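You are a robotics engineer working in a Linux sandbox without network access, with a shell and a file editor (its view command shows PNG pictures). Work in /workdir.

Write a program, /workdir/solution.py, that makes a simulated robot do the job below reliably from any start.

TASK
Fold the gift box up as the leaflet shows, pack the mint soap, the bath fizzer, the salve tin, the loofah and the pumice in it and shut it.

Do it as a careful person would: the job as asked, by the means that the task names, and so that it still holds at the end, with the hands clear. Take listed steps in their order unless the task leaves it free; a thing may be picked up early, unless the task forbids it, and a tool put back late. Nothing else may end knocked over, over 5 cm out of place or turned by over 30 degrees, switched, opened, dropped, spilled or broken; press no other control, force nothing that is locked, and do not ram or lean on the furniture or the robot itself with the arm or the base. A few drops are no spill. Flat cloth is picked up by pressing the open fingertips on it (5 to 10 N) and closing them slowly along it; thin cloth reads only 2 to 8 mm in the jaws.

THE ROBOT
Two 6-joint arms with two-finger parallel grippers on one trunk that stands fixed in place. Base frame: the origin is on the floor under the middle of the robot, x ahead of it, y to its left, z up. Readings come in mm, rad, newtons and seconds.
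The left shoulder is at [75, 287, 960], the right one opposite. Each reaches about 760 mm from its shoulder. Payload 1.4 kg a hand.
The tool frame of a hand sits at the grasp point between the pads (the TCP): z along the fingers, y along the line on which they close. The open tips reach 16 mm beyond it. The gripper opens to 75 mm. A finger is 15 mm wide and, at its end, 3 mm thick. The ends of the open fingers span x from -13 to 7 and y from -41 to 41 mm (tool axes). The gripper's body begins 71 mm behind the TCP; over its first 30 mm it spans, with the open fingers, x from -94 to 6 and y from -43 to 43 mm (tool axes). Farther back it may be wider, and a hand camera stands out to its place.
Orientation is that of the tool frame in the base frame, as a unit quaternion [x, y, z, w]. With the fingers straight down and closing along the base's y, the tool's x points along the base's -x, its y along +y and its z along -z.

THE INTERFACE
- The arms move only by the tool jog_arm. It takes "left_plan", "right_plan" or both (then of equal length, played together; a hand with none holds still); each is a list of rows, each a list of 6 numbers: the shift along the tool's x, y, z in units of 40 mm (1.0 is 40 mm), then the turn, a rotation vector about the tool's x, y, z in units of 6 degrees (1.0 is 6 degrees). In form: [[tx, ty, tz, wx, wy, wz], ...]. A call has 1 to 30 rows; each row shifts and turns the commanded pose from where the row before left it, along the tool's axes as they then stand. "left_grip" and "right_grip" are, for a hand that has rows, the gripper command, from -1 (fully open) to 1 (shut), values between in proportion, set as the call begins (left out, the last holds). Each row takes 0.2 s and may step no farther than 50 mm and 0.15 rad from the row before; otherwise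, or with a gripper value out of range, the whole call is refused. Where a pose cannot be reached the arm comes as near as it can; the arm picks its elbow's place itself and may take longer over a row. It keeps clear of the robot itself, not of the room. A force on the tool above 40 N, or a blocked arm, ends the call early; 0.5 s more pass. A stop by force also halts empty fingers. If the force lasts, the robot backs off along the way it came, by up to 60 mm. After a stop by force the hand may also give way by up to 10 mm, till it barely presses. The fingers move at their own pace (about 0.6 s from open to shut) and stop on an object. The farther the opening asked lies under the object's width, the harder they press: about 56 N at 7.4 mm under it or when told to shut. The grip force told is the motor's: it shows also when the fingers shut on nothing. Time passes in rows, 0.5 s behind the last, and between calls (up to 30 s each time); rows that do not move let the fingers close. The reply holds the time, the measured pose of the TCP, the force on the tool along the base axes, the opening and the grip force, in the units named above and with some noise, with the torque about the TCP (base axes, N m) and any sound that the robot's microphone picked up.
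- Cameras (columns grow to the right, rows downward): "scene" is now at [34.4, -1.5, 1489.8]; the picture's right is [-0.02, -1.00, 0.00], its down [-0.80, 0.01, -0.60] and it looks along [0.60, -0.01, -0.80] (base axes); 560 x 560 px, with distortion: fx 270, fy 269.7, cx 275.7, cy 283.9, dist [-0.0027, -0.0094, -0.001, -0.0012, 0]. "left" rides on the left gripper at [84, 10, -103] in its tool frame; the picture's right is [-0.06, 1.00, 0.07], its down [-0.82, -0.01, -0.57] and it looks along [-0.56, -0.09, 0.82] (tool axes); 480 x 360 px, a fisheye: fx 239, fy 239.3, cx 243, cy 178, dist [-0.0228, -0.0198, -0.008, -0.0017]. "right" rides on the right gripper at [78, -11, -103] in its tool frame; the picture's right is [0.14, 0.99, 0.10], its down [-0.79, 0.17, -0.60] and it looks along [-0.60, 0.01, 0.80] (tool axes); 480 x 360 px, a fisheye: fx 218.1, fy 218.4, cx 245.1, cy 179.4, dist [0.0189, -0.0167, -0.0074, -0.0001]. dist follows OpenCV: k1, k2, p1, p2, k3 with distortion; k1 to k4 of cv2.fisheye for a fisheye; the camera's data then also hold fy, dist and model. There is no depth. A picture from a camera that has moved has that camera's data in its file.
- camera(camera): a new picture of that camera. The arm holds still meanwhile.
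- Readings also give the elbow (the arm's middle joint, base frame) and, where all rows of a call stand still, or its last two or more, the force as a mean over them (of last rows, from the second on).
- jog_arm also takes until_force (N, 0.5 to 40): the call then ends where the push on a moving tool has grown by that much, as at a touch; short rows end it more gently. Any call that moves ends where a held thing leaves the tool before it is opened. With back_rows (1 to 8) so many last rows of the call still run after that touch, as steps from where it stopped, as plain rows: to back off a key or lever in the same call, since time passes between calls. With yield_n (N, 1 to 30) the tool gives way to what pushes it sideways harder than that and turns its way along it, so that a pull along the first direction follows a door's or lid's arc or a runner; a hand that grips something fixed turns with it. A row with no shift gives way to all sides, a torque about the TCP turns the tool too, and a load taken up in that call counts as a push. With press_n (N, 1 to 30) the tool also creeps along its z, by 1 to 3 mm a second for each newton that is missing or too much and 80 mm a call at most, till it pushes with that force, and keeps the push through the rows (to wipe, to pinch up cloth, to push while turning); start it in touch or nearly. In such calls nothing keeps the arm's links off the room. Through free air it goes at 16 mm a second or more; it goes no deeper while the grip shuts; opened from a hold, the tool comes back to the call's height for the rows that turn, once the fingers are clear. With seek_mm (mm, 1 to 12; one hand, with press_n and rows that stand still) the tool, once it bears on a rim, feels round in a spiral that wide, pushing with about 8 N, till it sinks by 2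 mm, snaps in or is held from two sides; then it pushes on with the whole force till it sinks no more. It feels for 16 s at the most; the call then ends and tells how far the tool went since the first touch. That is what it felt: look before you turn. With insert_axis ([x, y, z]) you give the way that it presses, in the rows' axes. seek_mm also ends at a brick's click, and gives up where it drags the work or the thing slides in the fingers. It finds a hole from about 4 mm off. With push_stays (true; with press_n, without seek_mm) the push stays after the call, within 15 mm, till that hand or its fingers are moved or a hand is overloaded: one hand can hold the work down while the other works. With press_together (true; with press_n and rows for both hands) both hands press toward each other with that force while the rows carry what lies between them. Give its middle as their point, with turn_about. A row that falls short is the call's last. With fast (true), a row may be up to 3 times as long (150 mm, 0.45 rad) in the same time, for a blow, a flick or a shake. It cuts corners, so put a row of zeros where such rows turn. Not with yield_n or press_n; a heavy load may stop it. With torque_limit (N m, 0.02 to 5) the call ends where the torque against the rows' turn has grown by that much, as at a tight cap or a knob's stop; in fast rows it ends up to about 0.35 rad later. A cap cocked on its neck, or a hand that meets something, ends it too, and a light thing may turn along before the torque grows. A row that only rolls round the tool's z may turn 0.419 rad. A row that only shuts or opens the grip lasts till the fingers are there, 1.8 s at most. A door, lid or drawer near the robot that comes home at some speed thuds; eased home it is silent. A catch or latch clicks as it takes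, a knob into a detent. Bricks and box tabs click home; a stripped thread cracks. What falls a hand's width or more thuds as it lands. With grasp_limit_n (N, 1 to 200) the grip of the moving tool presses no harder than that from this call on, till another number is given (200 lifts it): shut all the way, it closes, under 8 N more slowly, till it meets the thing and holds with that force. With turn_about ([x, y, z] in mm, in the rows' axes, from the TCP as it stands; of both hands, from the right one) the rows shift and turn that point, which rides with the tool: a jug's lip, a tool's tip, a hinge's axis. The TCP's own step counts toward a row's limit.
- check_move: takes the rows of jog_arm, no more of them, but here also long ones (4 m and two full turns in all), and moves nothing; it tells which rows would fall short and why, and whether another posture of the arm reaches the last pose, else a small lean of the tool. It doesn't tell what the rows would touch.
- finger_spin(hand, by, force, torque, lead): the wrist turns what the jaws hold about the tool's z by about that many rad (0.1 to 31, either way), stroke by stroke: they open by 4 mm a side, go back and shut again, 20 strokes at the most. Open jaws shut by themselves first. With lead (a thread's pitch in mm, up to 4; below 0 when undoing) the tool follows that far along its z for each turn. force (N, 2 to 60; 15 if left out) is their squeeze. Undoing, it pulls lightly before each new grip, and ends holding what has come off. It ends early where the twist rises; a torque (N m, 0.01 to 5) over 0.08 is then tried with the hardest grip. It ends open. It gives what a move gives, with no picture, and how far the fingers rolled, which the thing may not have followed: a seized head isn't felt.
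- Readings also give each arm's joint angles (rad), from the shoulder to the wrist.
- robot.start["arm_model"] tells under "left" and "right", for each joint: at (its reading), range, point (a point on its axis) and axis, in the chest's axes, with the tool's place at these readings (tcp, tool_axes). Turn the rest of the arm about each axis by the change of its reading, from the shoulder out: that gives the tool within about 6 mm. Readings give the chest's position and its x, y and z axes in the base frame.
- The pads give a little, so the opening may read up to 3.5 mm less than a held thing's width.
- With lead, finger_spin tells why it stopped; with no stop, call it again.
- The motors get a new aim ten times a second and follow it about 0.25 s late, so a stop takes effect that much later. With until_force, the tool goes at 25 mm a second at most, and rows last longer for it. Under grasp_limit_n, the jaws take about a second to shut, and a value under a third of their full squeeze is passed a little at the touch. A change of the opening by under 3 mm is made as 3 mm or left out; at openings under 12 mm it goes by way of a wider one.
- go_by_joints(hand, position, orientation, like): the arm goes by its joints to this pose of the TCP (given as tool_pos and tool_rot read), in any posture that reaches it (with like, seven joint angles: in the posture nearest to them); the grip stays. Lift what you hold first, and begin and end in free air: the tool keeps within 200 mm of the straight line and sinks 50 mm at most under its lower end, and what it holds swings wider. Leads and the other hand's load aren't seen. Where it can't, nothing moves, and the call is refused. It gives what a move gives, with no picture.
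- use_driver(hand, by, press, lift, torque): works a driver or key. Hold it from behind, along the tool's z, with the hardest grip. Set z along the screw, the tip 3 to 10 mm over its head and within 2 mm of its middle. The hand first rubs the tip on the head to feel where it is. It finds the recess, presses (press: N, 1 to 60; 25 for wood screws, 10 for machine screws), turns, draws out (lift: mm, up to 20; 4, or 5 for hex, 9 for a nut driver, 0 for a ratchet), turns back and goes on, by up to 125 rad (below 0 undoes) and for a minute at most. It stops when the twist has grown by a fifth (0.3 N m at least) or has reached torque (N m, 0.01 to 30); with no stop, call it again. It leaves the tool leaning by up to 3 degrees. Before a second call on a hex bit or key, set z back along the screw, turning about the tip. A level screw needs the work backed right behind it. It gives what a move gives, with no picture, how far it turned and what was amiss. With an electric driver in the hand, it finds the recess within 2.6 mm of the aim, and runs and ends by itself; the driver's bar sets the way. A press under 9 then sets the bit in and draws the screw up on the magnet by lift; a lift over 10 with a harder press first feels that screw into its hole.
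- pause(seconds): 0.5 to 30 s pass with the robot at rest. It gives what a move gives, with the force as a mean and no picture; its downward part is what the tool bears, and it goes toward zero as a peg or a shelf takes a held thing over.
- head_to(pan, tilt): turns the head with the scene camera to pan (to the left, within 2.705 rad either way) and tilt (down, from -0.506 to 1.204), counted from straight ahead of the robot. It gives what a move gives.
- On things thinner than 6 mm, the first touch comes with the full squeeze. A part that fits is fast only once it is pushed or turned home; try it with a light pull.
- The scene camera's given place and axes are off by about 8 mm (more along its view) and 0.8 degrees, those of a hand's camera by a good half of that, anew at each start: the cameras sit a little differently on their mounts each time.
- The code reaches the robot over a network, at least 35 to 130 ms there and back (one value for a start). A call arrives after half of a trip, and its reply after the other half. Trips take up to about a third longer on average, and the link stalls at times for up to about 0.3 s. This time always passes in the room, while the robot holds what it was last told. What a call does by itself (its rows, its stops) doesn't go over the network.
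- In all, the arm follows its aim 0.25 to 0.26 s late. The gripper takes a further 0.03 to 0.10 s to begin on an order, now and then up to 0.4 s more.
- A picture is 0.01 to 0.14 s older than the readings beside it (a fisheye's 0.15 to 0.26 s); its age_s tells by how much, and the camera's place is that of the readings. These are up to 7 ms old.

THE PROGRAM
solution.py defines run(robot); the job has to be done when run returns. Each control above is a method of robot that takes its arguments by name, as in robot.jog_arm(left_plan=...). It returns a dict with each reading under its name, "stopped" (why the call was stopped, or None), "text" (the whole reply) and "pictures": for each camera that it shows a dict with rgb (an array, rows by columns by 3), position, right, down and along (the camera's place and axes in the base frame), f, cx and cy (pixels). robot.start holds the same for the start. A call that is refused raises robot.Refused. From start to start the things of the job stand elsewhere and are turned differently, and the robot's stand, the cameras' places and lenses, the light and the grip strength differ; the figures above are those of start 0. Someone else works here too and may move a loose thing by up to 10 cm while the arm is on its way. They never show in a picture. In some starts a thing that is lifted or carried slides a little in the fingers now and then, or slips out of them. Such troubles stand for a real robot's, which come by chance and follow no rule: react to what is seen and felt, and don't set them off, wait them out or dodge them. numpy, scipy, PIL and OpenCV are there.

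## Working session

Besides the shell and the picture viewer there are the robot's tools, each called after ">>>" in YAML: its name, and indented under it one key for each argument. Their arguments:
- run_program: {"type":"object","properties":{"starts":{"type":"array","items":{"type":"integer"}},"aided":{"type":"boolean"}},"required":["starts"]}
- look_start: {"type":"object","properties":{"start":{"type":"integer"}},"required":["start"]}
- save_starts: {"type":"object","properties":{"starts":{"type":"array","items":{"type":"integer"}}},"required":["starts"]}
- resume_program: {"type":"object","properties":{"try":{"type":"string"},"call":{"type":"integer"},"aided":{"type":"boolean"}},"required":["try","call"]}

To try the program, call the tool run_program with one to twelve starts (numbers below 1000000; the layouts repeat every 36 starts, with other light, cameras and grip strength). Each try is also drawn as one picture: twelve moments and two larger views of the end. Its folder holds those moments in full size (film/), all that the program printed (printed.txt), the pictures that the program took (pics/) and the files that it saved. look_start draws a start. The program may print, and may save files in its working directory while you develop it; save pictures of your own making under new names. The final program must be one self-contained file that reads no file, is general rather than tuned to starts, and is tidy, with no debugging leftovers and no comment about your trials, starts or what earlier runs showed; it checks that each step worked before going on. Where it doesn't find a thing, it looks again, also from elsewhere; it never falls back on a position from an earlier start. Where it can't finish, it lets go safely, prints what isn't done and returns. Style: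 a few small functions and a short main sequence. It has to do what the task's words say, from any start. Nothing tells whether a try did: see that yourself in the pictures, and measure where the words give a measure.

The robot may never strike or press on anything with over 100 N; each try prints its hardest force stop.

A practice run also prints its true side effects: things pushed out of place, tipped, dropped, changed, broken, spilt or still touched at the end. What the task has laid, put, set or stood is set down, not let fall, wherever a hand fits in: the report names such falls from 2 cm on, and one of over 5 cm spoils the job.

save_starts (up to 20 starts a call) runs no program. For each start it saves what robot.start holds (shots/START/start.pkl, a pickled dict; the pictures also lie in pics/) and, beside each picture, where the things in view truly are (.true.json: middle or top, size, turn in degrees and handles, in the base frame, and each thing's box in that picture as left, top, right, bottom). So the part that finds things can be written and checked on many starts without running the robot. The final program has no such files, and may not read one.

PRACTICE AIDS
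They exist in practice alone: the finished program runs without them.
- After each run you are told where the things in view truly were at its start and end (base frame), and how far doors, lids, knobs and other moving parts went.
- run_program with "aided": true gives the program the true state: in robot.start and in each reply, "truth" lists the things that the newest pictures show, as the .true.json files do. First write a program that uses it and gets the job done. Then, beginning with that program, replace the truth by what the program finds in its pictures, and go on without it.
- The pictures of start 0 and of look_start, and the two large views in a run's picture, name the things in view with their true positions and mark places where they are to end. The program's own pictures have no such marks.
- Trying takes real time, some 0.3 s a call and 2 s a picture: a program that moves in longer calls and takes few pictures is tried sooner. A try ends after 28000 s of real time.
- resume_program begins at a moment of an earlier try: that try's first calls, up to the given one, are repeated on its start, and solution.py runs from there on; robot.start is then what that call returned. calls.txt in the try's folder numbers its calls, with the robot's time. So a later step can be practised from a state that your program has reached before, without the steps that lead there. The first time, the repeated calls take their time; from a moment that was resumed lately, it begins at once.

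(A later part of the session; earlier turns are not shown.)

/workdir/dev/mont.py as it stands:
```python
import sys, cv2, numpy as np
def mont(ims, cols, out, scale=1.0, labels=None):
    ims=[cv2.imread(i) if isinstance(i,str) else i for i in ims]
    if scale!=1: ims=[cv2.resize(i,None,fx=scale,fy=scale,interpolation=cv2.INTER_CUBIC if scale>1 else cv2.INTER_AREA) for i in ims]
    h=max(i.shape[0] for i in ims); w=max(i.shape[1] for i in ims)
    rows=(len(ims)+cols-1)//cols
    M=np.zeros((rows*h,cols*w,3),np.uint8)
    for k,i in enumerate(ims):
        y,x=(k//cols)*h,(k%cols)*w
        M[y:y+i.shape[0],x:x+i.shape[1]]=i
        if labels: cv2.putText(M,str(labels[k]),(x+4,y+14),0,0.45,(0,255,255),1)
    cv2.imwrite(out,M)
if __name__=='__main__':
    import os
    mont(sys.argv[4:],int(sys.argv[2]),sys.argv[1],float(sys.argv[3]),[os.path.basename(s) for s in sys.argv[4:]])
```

```bash
cd /workdir; ls runs/003_start0 runs/003_start0/*/; cat runs/003_start0/calls.txt; cut -c1-600 runs/003_start0/printed.txt | head -90
```

```text
runs/003_start0:
calls.txt
film
film.png
pics
printed.txt
solution.py

runs/003_start0/film/:
00_0s.png
01_0s.png
02_2s.png
03_2s.png
04_2s.png
05_2s.png
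06_8s.png
07_8s.png
08_8s.png
09_8s.png
10_12s.png
11_12s.png

runs/003_start0/pics/:
000_left.json
000_left.png
000_right.json
000_right.png
000_scene.json
000_scene.png
002_scene.json
002_scene.png
006_left.json
006_left.png
008_left.json
008_left.png
010_left.json
010_left.png
013_left.json
013_left.png
015_left.json
015_left.png
017_left.json
017_left.png
019_left.json
019_left.png
021_left.json
021_left.png
023_left.json
023_left.png
1 1.8 s go_by_joints
2 1.9 s camera
3 2.7 s jog_arm
4 2.8 s check_move
5 4.2 s go_by_joints
6 4.3 s camera
7 5.4 s go_by_joints
8 5.5 s camera
9 6.5 s go_by_joints
10 6.6 s camera
11 7.6 s go_by_joints
12 7.7 s camera
13 8.8 s go_by_joints
14 8.9 s camera
15 9.9 s go_by_joints
16 10.0 s camera
17 10.2 s camera
18 10.4 s camera
19 11.5 s go_by_joints
20 11.6 s camera
[{"name": "gift box", "centre": [422.0, 148.0, 744.0], "size": [193.0, 153.0, 3.0], "yaw": -59.0, "tilt": 0, "foot_top_z": [742.0, 745.0]}, {"name": "mint soap", "centre": [589.0, -46.0, 763.0], "size": [52.0, 35.0, 22.0], "yaw": -141.0, "tilt": 0, "foot_top_z": [752.0, 774.0]}, {"name": "gift box inside", "top": [423.0, 149.0, 745.0], "size": [166.0, 116.0], "yaw": -59.0}, {"name": "bath fizzer", "centre": [509.0, -97.0, 763.0], "size": [45.0, 45.0, 22.0], "yaw": -143.0, "tilt": 0, "foot_top_z": [752.0, 774.0]}, {"name": "salve tin", "centre": [536.0, -184.0, 763.0], "size": [43.0, 43.0, 22.0
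time_s: 1.8
left_tool_pos: [249.5, 522.1, 998.6]
left_tool_rot: [0.0, 1.0, 0.003, -0.002]
left_ft_force: [-2.1, -1.5, -1.4]
left_wrist_torque: [0.07, -0.02, 0.05]
left_gripper_width: 75.1
left_grasp_force: 0.2
left_joint angles: [-0.756, 0.192, 0.0, 1.541, 1.407, 1.578, -0.756]
left_elbow: [110.9, 348.0, 1219.0]
right_tool_pos: [318.2, -534.9, 954.5]
right_tool_rot: [0.001, 1.0, -0.012, -0.001]
right_ft_force: [-0.8, 0.0, 0.6]
right_wrist_torque: [0.02, 0.0, 0.01]
right_gripper_width: 75.1
right_grasp_force: 0.0
right_joint angles: [-0.653, 0.419, 0.0, 1.419, 1.29, 1.592, -0.651]
right_elbow: [161.1, -376.9, 1201.0]
chest position: [-0.0, 0.1, 960.0]
chest axes: [[1.0, 0.0001, 0.0], [-0.0001, 1.0, 0.0], [0.0, 0.0, 1.0]]
head pan, tilt: [-0.017, 0.925]
taken
dict_keys(['stopped', 'text', 'taken', 'truth', 'pictures'])
[{"name": "gift box", "centre": [422.0, 148.0, 744.0], "size": [193.0, 153.0, 3.0], "yaw": -59.0, "tilt": 0, "foot_top_z": [742.0, 745.0]}, {"name": "mint soap", "centre": [589.0, -46.0, 763.0], "size": [52.0, 35.0, 22.0], "yaw": -141.0, "tilt": 0, "foot_top_z": [752.0, 774.0]}, {"name": "gift box inside", "top": [423.0, 149.0, 745.0], "size": [166.0, 116.0], "yaw": -59.0}, {"name": "bath fizzer", "centre": [509.0, -97.0, 763.0], "size": [45.0, 45.0, 22.0], "yaw": -143.0, "tilt": 0, "foot_top_z": [752.0, 774.0]}, {"name": "salve tin", "centre": [536.0, -184.0, 763.0], "size": [43.0, 43.0, 22.0
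time_s: 2.7
left_tool_pos: [249.4, 521.5, 997.7]
left_tool_rot: [0.0, 1.0, 0.003, -0.003]
left_ft_force: [3.3, 2.8, 2.4]
left_wrist_torque: [-0.03, 0.08, 0.0]
left_gripper_width: 75.1
left_grasp_force: 0.0
left_joint angles: [-0.754, 0.19, 0.0, 1.546, 1.403, 1.58, -0.754]
left_elbow: [110.9, 348.0, 1219.0]
right_tool_pos: [318.2, -534.9, 954.5]
right_tool_rot: [0.0, 1.0, -0.012, -0.001]
right_ft_force: [-1.0, -0.7, -0.8]
right_wrist_torque: [0.01, -0.01, 0.01]
right_gripper_width: 75.1
right_grasp_force: 0.1
right_joint angles: [-0.653, 0.419, 0.0, 1.419, 1.29, 1.592, -0.651]
right_elbow: [161.1, -376.9, 1201.0]
left joints allow a turn about the tool's z of: [1.222, -2.967]
chest position: [-0.0, -0.0, 960.0]
chest axes: [[1.0, 0.0, 0.0], [0.0, 1.0, 0.0], [0.0, 0.0, 1.0]]
head pan, tilt: [-0.017, 0.925]
dict_keys(['stopped', 'text', 'time_s', 'left_tool_pos', 'left_tool_rot', 'left_ft_force', 'left_wrist_torque', 'left_gripper_width', 'left_grasp_force', 'left_joint angles', 'left_elbow', 'right_tool_pos', 'right_tool_rot', 'right_ft_force', 'right_wrist_torque', 'right_gripper_width', 'right_grasp_force', 'right_joint angles', 'right_elbow', "left joints allow a turn about the tool's z of", 'chest position', 'chest axes', 'head pan, tilt', 'truth', 'pictures']) dict_keys([])
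{'stopped': None, 'text': 'left hand would fall short: row 2 (row 2: joint 2 at its end (1 is at the shoulder); short by 161.0 mm and 0.0 rad; no clear posture reaches the last pose from here)', 'left hand would fall short': 'row 2 (row 2: joint 2 at its end (1 is at the shoulder); short by 161.0 mm and 0.0 rad; no clear posture reaches the last pose from here)', 'truth': [{'name': 'gift box', 'centre': [422.0, 148.0, 744.0], 'size': [193.0, 153.0, 3.0], 'yaw': -59.0, 'tilt': 0, 'foot_top_z': [742.0, 745.0]}, {'name': 'mint soap', 'centre': [589.0, -46.0, 763.0], 'size': [52.0, 35.0, 22.0], 'y
time_s: 4.2
left_tool_pos: [520.6, 227.7, 1001.9]
left_tool_rot: [-0.04, 0.922, 0.016, 0.385]
left_ft_force: [-3.2, 1.0, -1.0]
left_wrist_torque: [-0.01, -0.08, -0.07]
left_gripper_width: 75.1
left_grasp_force: 0.1
left_joint angles: [0.209, 0.223, 0.0, 1.646, 0.503, 1.78, 0.211]
left_elbow: [137.0, 283.9, 1217.0]
right_tool_pos: [317.9, -535.2, 954.5]
right_tool_rot: [0.001, 1.0, -0.012, -0.001]
right_ft_force: [-0.9, 0.4, -0.6]
right_wrist_torque: [0.02, 0.03, 0.01]
right_gripper_width: 75.1
right_grasp_force: 0.0
right_joint angles: [-0.653, 0.419, 0.0, 1.419, 1.29, 1.592, -0.651]
right_elbow: [161.1, -376.9, 1201.0]
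chest position: [-0.0, -0.1, 960.0]
chest axes: [[1.0, -0.0001, 0.0], [0.0001, 1.0, 0.0], [0.0, 0.0, 1.0]]
head pan, tilt: [-0.017, 0.925]
time_s: 5.4
left_tool_pos: [620.6, 259.5, 959.5]
left_tool_rot: [-0.063, 0.92, 0.028, 0.385]
left_ft_force: [-5.7, -0.2, -1.2]
left_wrist_torque: [0.02, 0.06, 0.01]
left_gripper_width: 75.1
left_grasp_force: 0.2
left_joint angles: [0.112, 0.62, 0.0, 1.246, 0.499, 1.749, 0.176]
left_elbow: [232.0, 280.9, 1175.1]
right_tool_pos: [318.1, -535.0, 954.4]
right_tool_rot: [0.001, 1.0, -0.012, -0.001]
right_ft_force: [-0.2, 0.0, -0.8]
right_wrist_torque: [-0.02, 0.01, 0.0]
right_gripper_width: 75.1
right_grasp_force: 0.0
right_joint angles: [-0.653, 0.419, 0.0, 1.419, 1.29, 1.592, -0.651]
right_elbow: [161.1, -376.9, 1201.0]
chest position: [-0.0, -0.0, 960.0]
chest axes: [[1.0, 0.0, 0.0], [0.0, 1.0, 0.0], [0.0, 0.0, 1.0]]
head pan, tilt: [-0.017, 0.925]
time_s: 6.5
left_tool_pos: [659.7, 330.9, 963.0]
left_tool_rot: [-0.065, 0.92, 0.029, 0.385]
```

View /workdir/runs/003_start0/film.png

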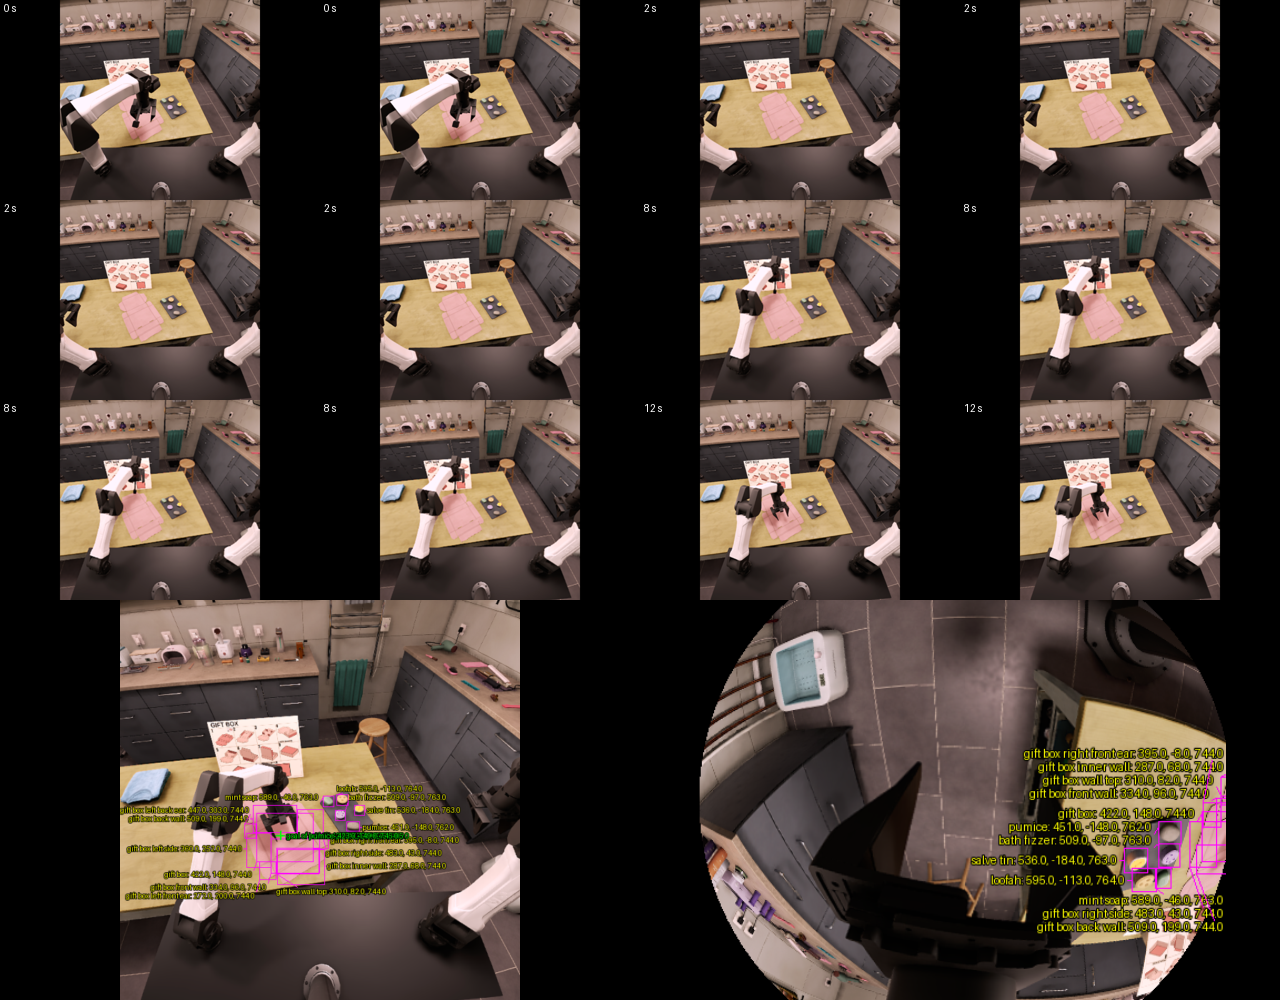

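```bash
cd /workdir; python3 - <<'E'
import sys; sys.path.insert(0,'dev')
from mont import *
ims=[cv2.imread(f'runs/003_start0/pics/{n}_left.png')[::-1,::-1] for n in ['006','008','010','013','015','017']]
mont(ims,3,'tmp/m.png',1.3)
im=cv2.imread('runs/003_start0/pics/002_scene.png')[150:410,100:360]
cv2.imwrite('tmp/a.png',cv2.resize(im,None,fx=4,fy=4,interpolation=cv2.INTER_CUBIC))
E
grep refused runs/003_start0/printed.txt
```

```text
refused it found no way there; nothing moved
refused it found no way there; nothing moved
```

View /workdir/tmp/m.png

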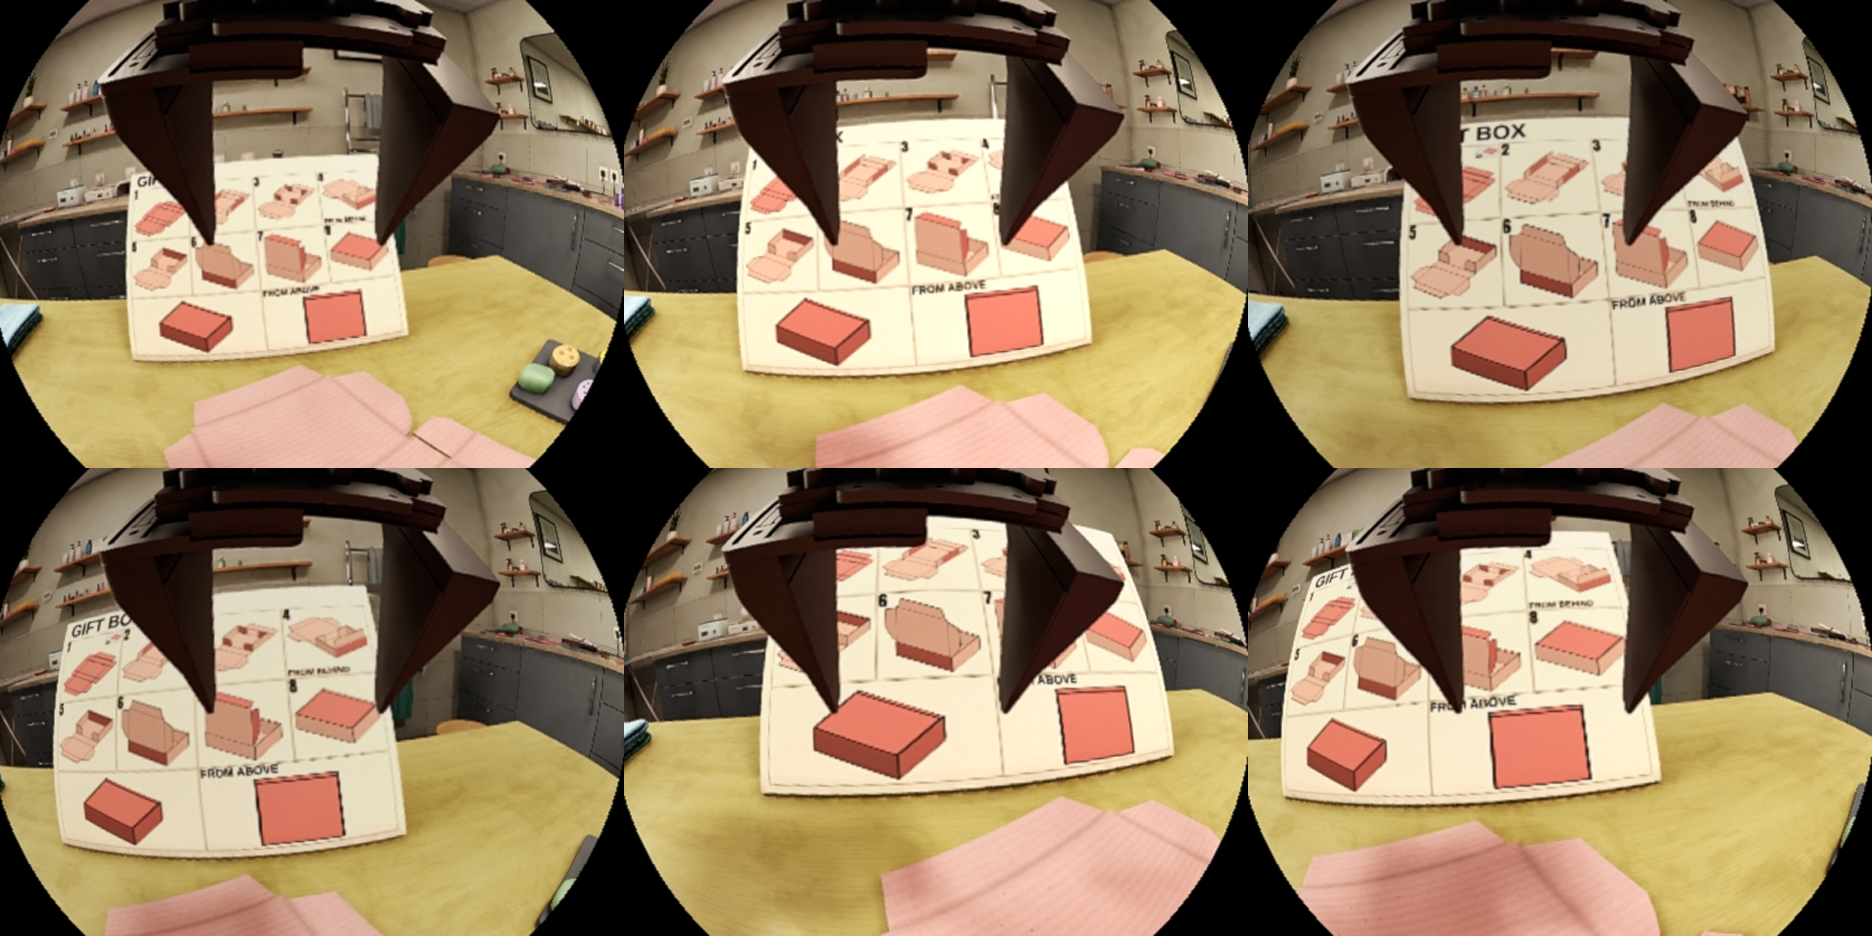

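View /workdir/tmp/a.png

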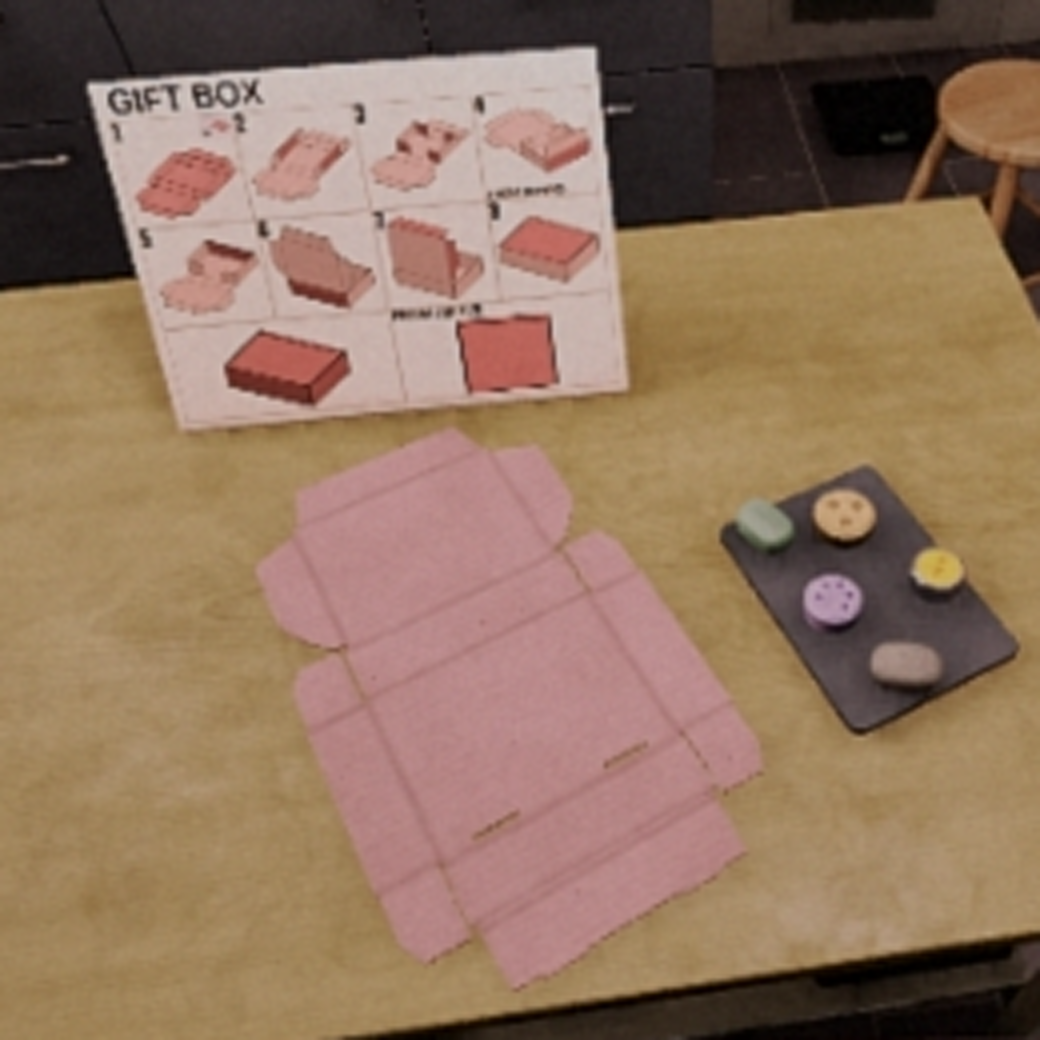

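```bash
cd /workdir; python3 - <<'E'
import sys; sys.path.insert(0,'dev')
from mont import *
L=lambda n:cv2.imread(f'runs/003_start0/pics/{n}_left.png')[::-1,::-1]
def c(n,x,y,r=42): return cv2.resize(L(n)[y-r:y+r,x-r:x+r],(440,440),interpolation=cv2.INTER_LANCZOS4)
ims=[c('013',70,155,32),c('010',230,138),c('008',243,135),c('013',252,128),c('010',158,200),c('015',238,128),c('008',252,188),c('017',255,138)]
mont(ims,4,'tmp/m.png',1)
mont([f'runs/003_start0/pics/{n}_left.png' for n in ['023']],1,'tmp/a.png',2.5)
E

```

```text
(no output)
```

View /workdir/tmp/m.png

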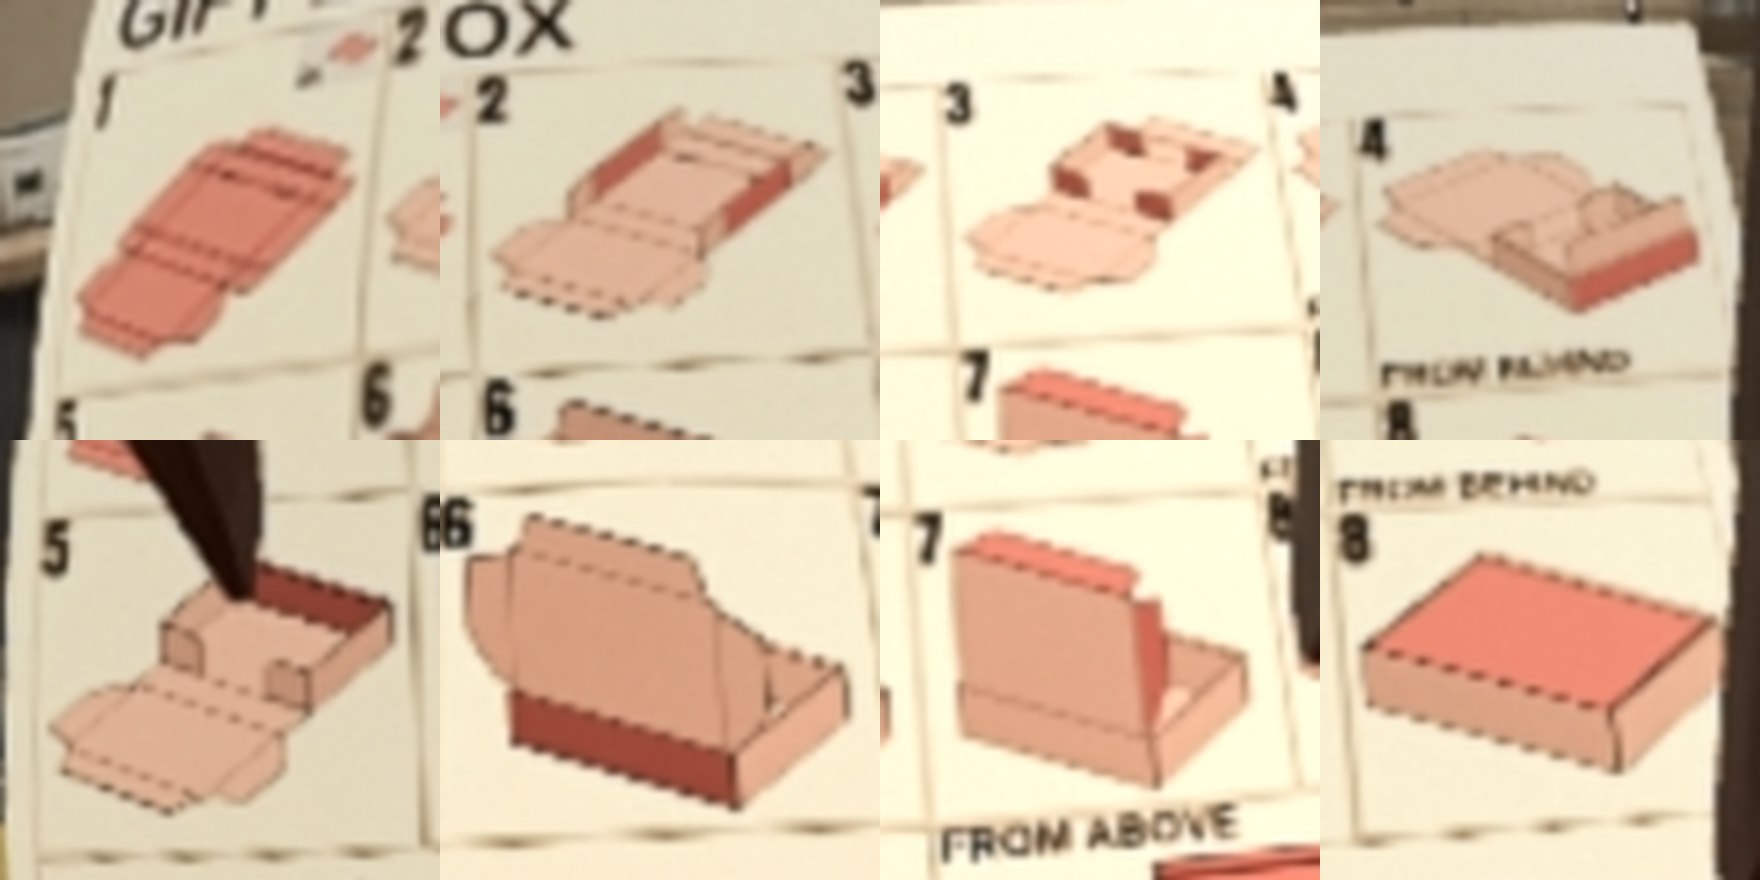

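View /workdir/tmp/a.png

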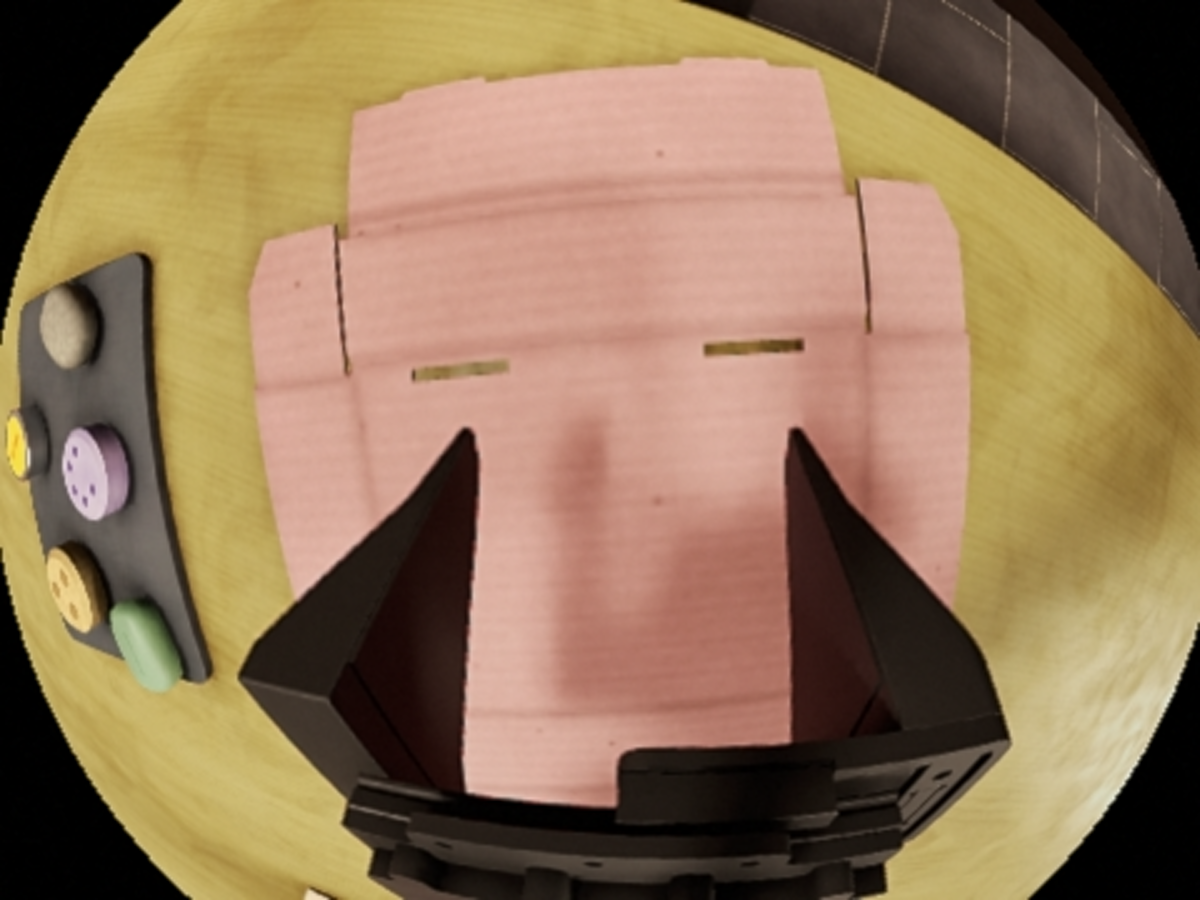

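```bash
cd /workdir; pip list 2>/dev/null | head -40; which gcc g++ cc; cat > dev/geo.py <<'E'
import numpy as np, cv2, json, pickle
from scipy.spatial.transform import Rotation as Rot
def loadpic(path):
    c=json.load(open(path[:-4]+'.json')); c['rgb']=cv2.imread(path)[:,:,::-1].copy()
    for k in ('position','right','down','along','dist'): c[k]=np.array(c[k],float)
    return c
def camR(c):
    R=np.array([c['right'],c['down'],c['along']]).T
    u,_,v=np.linalg.svd(R); return u@v
def proj(c,P,R=None,p=None):
    R=camR(c) if R is None else R; p=c['position'] if p is None else p
    X=(np.asarray(P,float)-p)@R; d=c['dist']
    if c['model']=='fisheye':
        r=np.hypot(X[...,0],X[...,1])+1e-9; t=np.arctan2(r,X[...,2]); t2=t*t
        s=t*(1+t2*(d[0]+t2*(d[1]+t2*(d[2]+t2*d[3]))))/r
        s=np.where(t>1.3,1e3,s)
        x,y=X[...,0]*s,X[...,1]*s
    else:
        a,b=X[...,0]/X[...,2],X[...,1]/X[...,2]; r=a*a+b*b; k=1+r*(d[0]+r*(d[1]+r*d[4]))
        x=a*k+2*d[2]*a*b+d[3]*(r+2*a*a); y=b*k+d[2]*(r+2*b*b)+2*d[3]*a*b
    return np.stack([c['f']*x+c['cx'],c['fy']*y+c['cy']],-1)
def truth(s):
    T={}
    for c in ['scene','left','right']:
        for t in json.load(open(f'/workdir/shots/{s}/pics/000_{c}.true.json'))['things']: T[t['name']]=t
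    return T
def warp(c,P,R=None,p=None):
    uv=proj(c,P,R,p).astype(np.float32)
    return cv2.remap(c['rgb'],uv[...,0],uv[...,1],cv2.INTER_CUBIC)
E
python3 - <<'E'
import sys; sys.path.insert(0,'dev')
from mont import *
from geo import *
ims=[];labs=[]
for s in range(36):
    c=loadpic(f'shots/{s}/pics/000_scene.png'); T=truth(s); b=T['gift box']
    X,Y=np.meshgrid(np.arange(1000,0,-4.),np.arange(700,-500,-4.),indexing='ij')
    im=warp(c,np.stack([X,Y,0*X+b['centre'][2]],-1))[:,:,::-1].copy()
    a=np.radians(b['yaw']+90); R=np.array([[np.cos(a),-np.sin(a)],[np.sin(a),np.cos(a)]])
    o=np.array([[-181,92],[-131,92],[-131,146],[129,146],[268,140],[310,85]]); o=np.vstack([o,(o*[1,-1])[::-1]])@R.T+b['centre'][:2]
    f=lambda P:np.stack([(700-P[:,1])/4,(1000-P[:,0])/4],-1).astype(np.int32)
    cv2.polylines(im,[f(o)],True,(255,0,0),1)
    for q in f(np.array([[60,300],[60,-300]])): cv2.circle(im,tuple(map(int,q)),4,(0,0,255),-1)
    ims.append(im); labs.append(f"{s} {b['centre'][:2]} {b['yaw']+90}")
mont(ims,6,'tmp/m.png',1,labs)
for s in range(36):
    T=truth(s); print(s,[ (T[n].get('size'),T[n].get('tilt')) for n in ['mint soap','bath fizzer','salve tin','loofah','pumice','treats board'] if n in T]) if s%4==0 else 0
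    for n in T:
        if 'lid' in n: print(s,T['gift box'],T[n])
E
```

```text
0 [([52.0, 35.0, 22.0], 0), ([45.0, 45.0, 22.0], 0), ([43.0, 43.0, 22.0], 0), (None, None), ([56.0, 37.0, 21.0], 0)]
2 {'name': 'gift box', 'centre': [379.0, 145.0, 742.0], 'size': [193.0, 153.0, 3.0], 'yaw': -111.0, 'tilt': 0, 'foot_top_z': [741.0, 744.0], 'box': [376, 93, 452, 193]} {'name': 'gift box right lid wing', 'centre': [525.0, -32.0, 742.0], 'handles': [[530.0, -49.0, 742.0]], 'moves': 'turns', 'axis': [-0.93, 0.37, 0.0], 'pivot': [529.0, -13.0, 742.0], 'now': 0.0, 'shut_open': [90.0, 0.0], 'box': [329, 180, 369, 216]}
4 [([56.0, 37.0, 20.0], 0), ([44.0, 44.0, 24.0], 0), ([46.0, 46.0, 21.0], 0), (None, None), ([65.0, 43.0, 21.0], 0), ([168.0, 250.0, 9.0], 0)]
5 {'name': 'gift box', 'centre': [275.0, 277.0, 739.0], 'size': [193.0, 153.0, 3.0], 'yaw': -4.0, 'tilt': 0, 'foot_top_z': [737.0, 740.0], 'box': [329, 35, 443, 158]} {'name': 'gift box right lid wing', 'centre': [398.0, 470.0, 739.0], 'handles': [[413.0, 481.0, 739.0]], 'moves': 'turns', 'axis': [-0.06, -1.0, 0.0], 'pivot': [379.0, 468.0, 739.0], 'now': 0.0, 'shut_open': [90.0, 0.0], 'box': [413, 157, 442, 176]}
8 [([55.0, 37.0, 21.0], 0), ([43.0, 43.0, 22.0], 0), ([43.0, 43.0, 22.0], 0), (None, None), ([62.0, 41.0, 21.0], 0), ([162.0, 237.0, 10.0], 0)]
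12 [([57.0, 38.0, 22.0], 0), ([45.0, 45.0, 24.0], 0), ([43.0, 43.0, 21.0], 0), (None, None), ([60.0, 40.0, 21.0], 0), ([179.0, 248.0, 8.0], 0)]
16 [([55.0, 37.0, 21.0], 0), ([45.0, 45.0, 22.0], 0), ([46.0, 46.0, 21.0], 0), (None, None), ([63.0, 42.0, 20.0], 0), ([181.0, 231.0, 8.0], 0)]
20 [([53.0, 35.0, 20.0], 0), ([43.0, 43.0, 22.0], 0), ([47.0, 47.0, 20.0], 0), (None, None), ([64.0, 43.0, 24.0], 0)]
24 [([53.0, 35.0, 21.0], 0), ([41.0, 41.0, 25.0], 0), ([44.0, 44.0, 21.0], 0), (None, None), ([64.0, 43.0, 21.0], 0)]
26 {'name': 'gift box', 'centre': [412.0, 116.0, 744.0], 'size': [193.0, 153.0, 3.0], 'yaw': -138.0, 'tilt': 0, 'foot_top_z': [743.0, 746.0], 'box': [372, 93, 451, 220]} {'name': 'gift box right lid wing', 'centre': [464.0, -107.0, 744.0], 'handles': [[461.0, -125.0, 744.0]], 'moves': 'turns', 'axis': [-0.67, 0.74, 0.0], 'pivot': [476.0, -92.0, 744.0], 'now': 0.0, 'shut_open': [90.0, 0.0], 'box': [284, 167, 352, 215]}
28 [([56.0, 38.0, 20.0], 0), ([42.0, 42.0, 23.0], 0), ([43.0, 43.0, 20.0], 0), (None, None), ([57.0, 38.0, 21.0], 0), ([181.0, 226.0, 9.0], 0)]
31 {'name': 'gift box', 'centre': [328.0, 185.0, 742.0], 'size': [193.0, 153.0, 3.0], 'yaw': -90.0, 'tilt': 0, 'foot_top_z': [741.0, 744.0], 'box': [384, 71, 476, 173]} {'name': 'gift box right lid wing', 'centre': [529.0, 75.0, 742.0], 'handles': [[541.0, 61.0, 742.0]], 'moves': 'turns', 'axis': [-1.0, -0.01, 0.0], 'pivot': [526.0, 94.0, 742.0], 'now': 0.0, 'shut_open': [90.0, 0.0], 'box': [343, 175, 383, 218]}
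32 [([52.0, 35.0, 20.0], 0), ([41.0, 41.0, 25.0], 0), ([42.0, 42.0, 20.0], 0), (None, None), ([63.0, 42.0, 22.0], 0), ([178.0, 252.0, 9.0], 0)]
32 {'name': 'gift box', 'centre': [324.0, 248.0, 742.0], 'size': [193.0, 153.0, 3.0], 'yaw': -88.0, 'tilt': 0, 'foot_top_z': [741.0, 744.0], 'box': [336, 69, 434, 162]} {'name': 'gift box lid', 'centre': [521.0, 255.0, 742.0], 'moves': 'turns', 'axis': [0.04, -1.0, 0.0], 'pivot': [449.0, 253.0, 742.0], 'now': 0.0, 'shut_open': [90.0, 0.0], 'box': [320, 171, 396, 222]}which: no gcc in (/usr/local/sbin:/usr/local/bin:/usr/sbin:/usr/bin:/sbin:/bin)
which: no g++ in (/usr/local/sbin:/usr/local/bin:/usr/sbin:/usr/bin:/sbin:/bin)
which: no cc in (/usr/local/sbin:/usr/local/bin:/usr/sbin:/usr/bin:/sbin:/bin)
```

View /workdir/tmp/m.png

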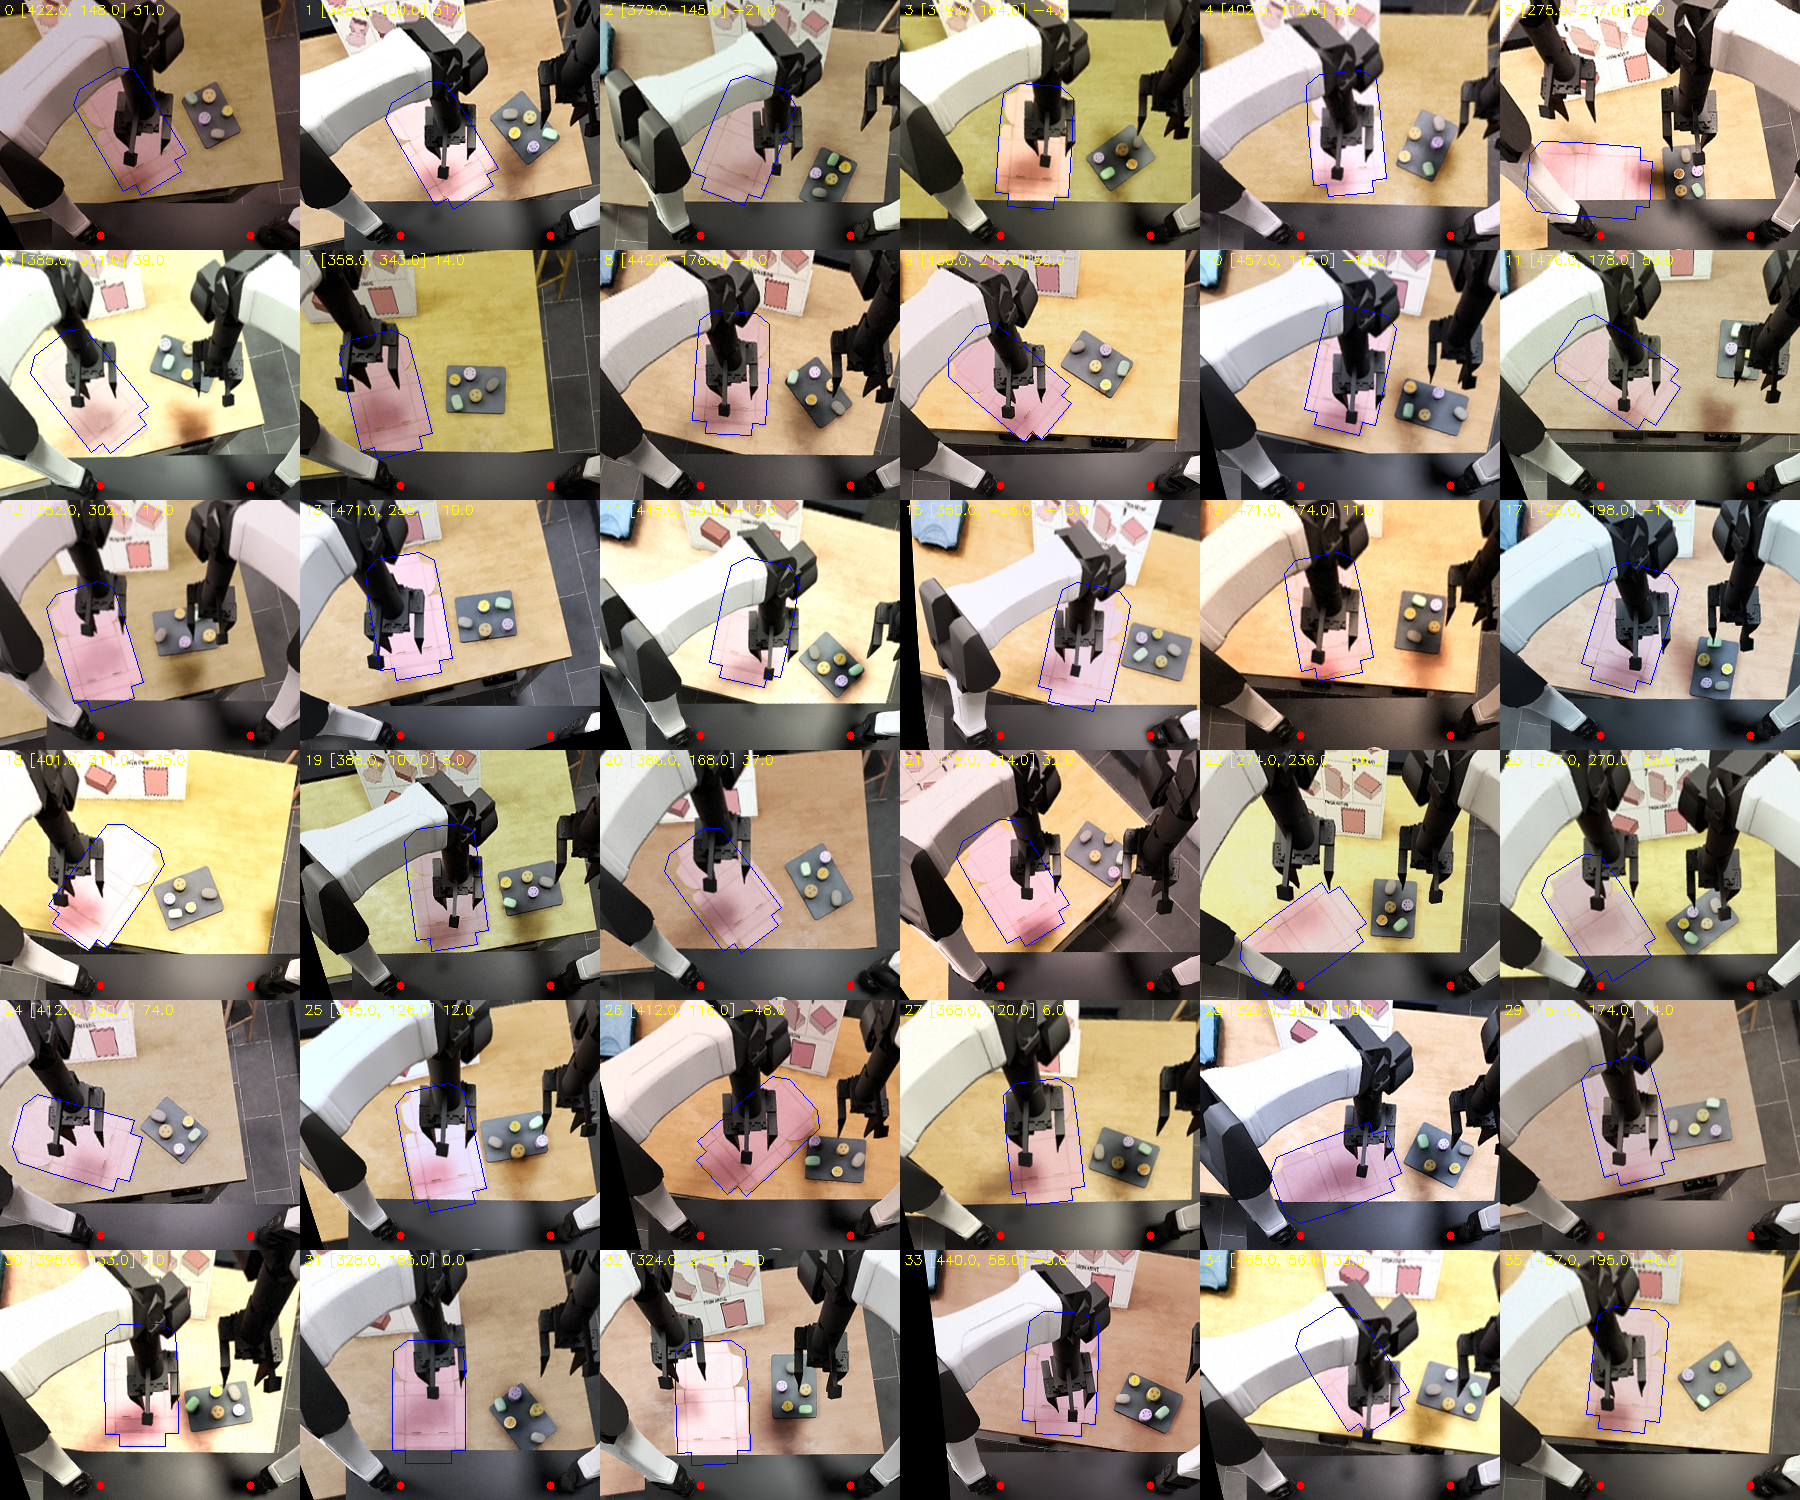

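```bash
cd /workdir; python3 - <<'E'
import sys; sys.path.insert(0,'dev')
from geo import *
np.set_printoptions(precision=3,suppress=True,linewidth=200)
# arm model at zero-ish configuration
def at(m,q):
    P=np.array(m['point']);A=np.array(m['axis']);t=np.array(m['tcp']);R=np.array(m['tool_axes']).T
    for i in range(7):
        if i==2: continue
        r=Rot.from_rotvec(A[i]/np.linalg.norm(A[i])*(q[i]-m['at'][i])).as_matrix()
        o=P[i].copy()
        P[i:]=(P[i:]-o)@r.T+o; A[i:]=A[i:]@r.T; t=r@(t-o)+o; R=r@R
    return P,A,t,R
for s in (0,5):
  d=pickle.load(open(f'shots/{s}/start.pkl','rb'))
  for h in ('left','right'):
    P,A,t,R=at(d['arm_model'][h],[0,0,0,np.pi/2,0,np.pi/2,0])
    print(s,h);print(np.hstack([P,A]));print(t);print(R)
for s in range(0,36,3):
  d=pickle.load(open(f'shots/{s}/start.pkl','rb'))
  o=[]
  for h in ('left','right'):
    c=d['pictures'][h]; R=Rot.from_quat(d[h+'_tool_rot']).as_matrix()
    o+= [R.T@(c['position']-d[h+'_tool_pos']),R.T@c['along'],c['f'],c['rgb'].shape[:2]]
  c=d['pictures']['scene']
  print(s,*o,c['position'],c['f'],d['head pan, tilt'])
E
```

```text
0 left
[[ 60.    300.    -40.9     0.      0.     -1.   ]
 [ 79.965 299.976   0.     -0.      1.     -0.   ]
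 [ 79.965 299.976   0.      0.      0.      0.   ]
 [ 79.988 299.989 264.003  -0.      1.     -0.   ]
 [325.001 299.955 324.036  -0.      1.     -0.   ]
 [399.024 299.979 363.525  -0.      0.      1.   ]
 [434.337 300.017 324.02   -1.     -0.     -0.   ]]
[565.375 300.059 280.011]
[[ 0. -0.  1.]
 [-0.  1.  0.]
 [-1. -0.  0.]]
0 right
[[  60.    -300.     -40.9      0.       0.       1.   ]
 [  79.98  -299.962    0.       0.       1.      -0.   ]
 [  79.98  -299.962    0.       0.       0.       0.   ]
 [  80.014 -299.943  264.014    0.       1.      -0.   ]
 [ 324.978 -299.999  324.013    0.       1.       0.   ]
 [ 398.916 -299.999  363.545    0.      -0.      -1.   ]
 [ 434.296 -300.004  324.091    1.      -0.       0.   ]]
[ 565.298 -300.009  280.084]
[[ 0.  0.  1.]
 [ 0.  1. -0.]
 [-1.  0.  0.]]
5 left
[[ 60.    300.    -40.9     0.      0.     -1.   ]
 [ 80.036 299.985   0.     -0.      1.      0.   ]
 [ 80.036 299.985   0.      0.      0.      0.   ]
 [ 80.041 300.022 263.969  -0.      1.      0.   ]
 [325.036 299.991 323.973  -0.      1.     -0.   ]
 [398.998 299.968 363.474  -0.     -0.      1.   ]
 [434.34  300.016 323.984  -1.     -0.     -0.   ]]
[565.351 300.007 279.907]
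[[ 0. -0.  1.]
 [ 0.  1.  0.]
 [-1.  0.  0.]]
5 right
[[  60.    -300.     -40.9      0.       0.       1.   ]
 [  80.026 -299.956    0.      -0.       1.       0.   ]
 [  80.026 -299.956    0.       0.       0.       0.   ]
 [  80.014 -299.955  263.958   -0.       1.       0.   ]
 [ 325.04  -299.978  323.936   -0.       1.      -0.   ]
 [ 398.988 -300.014  363.469   -0.      -0.      -1.   ]
 [ 434.34  -300.008  323.949    1.       0.       0.   ]]
[ 565.265 -300.019  279.918]
[[ 0. -0.  1.]
 [ 0.  1.  0.]
 [-1.  0.  0.]]
0 [  85.091   10.486 -101.356] [-0.563 -0.095  0.821] 239.0 (360, 480) [  78.885  -11.113 -102.107] [-0.604  0.006  0.797] 218.1 (360, 480) [  34.4   -1.5 1489.8] 270.0 [-0.017, 0.925]
3 [  85.182    5.31  -102.396] [-0.655 -0.091  0.75 ] 219.0 (360, 480) [  85.288   -8.151 -106.239] [-0.657  0.088  0.749] 215.0 (360, 480) [  17.8    7.  1473.8] 237.1 [0.11, 1.147]
6 [  80.561    8.125 -103.971] [-0.642 -0.121  0.757] 238.6 (360, 480) [  82.873   -3.467 -107.099] [-0.58   0.083  0.811] 220.6 (360, 480) [  21.8   26.  1481.1] 255.4 [0.367, 1.038]
9 [  78.921   12.479 -103.305] [-0.643 -0.097  0.76 ] 226.3 (360, 480) [  87.082   -3.731 -105.743] [-0.677 -0.002  0.736] 235.4 (360, 480) [  25.    14.6 1481. ] 259.2 [0.202, 1.04]
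12 [  85.358    9.326 -105.82 ] [-0.643 -0.064  0.763] 219.3 (360, 480) [  89.168   -4.526 -105.611] [-0.543  0.039  0.839] 224.5 (360, 480) [  18.5   17.3 1475.9] 221.7 [0.262, 1.114]
15 [  83.53     6.617 -104.089] [-0.547 -0.051  0.836] 229.6 (360, 480) [  77.895  -12.609 -102.626] [-0.636  0.045  0.771] 223.6 (360, 480) [  17.2  -27.7 1477.8] 266.2 [-0.414, 1.086]
18 [  79.471    3.574 -102.681] [-0.63  -0.078  0.773] 238.0 (360, 480) [  80.969  -12.868 -107.827] [-0.582  0.103  0.807] 235.3 (360, 480) [  21.4   27.  1481.1] 215.0 [0.38, 1.038]
21 [  78.053   14.158 -103.105] [-0.551 -0.041  0.833] 238.1 (360, 480) [  88.483  -11.561 -106.518] [-0.656  0.119  0.746] 225.4 (360, 480) [  27.     8.3 1482. ] 286.4 [0.113, 1.026]
24 [  83.455   10.834 -101.467] [-0.571 -0.072  0.818] 225.0 (360, 480) [  77.728   -3.523 -101.845] [-0.565  0.015  0.825] 233.1 (360, 480) [  11.7   15.4 1470.4] 239.1 [0.262, 1.201]
27 [  82.157   10.165 -103.995] [-0.571 -0.058  0.819] 230.8 (360, 480) [  86.263  -13.344 -104.954] [-0.55   0.078  0.832] 220.1 (360, 480) [  18.5   -8.7 1474.5] 279.3 [-0.134, 1.134]
30 [  88.623    2.803 -104.258] [-0.647 -0.114  0.754] 228.8 (360, 480) [  86.177  -14.542 -106.096] [-0.586  0.044  0.809] 235.7 (360, 480) [  21.    -5.3 1476.2] 271.8 [-0.08, 1.108]
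33 [  85.313    3.38  -101.929] [-0.638 -0.041  0.769] 237.9 (360, 480) [  85.885   -2.955 -104.912] [-0.658  0.048  0.752] 231.5 (360, 480) [  21.3  -18.1 1478.5] 326.9 [-0.264, 1.075]
```

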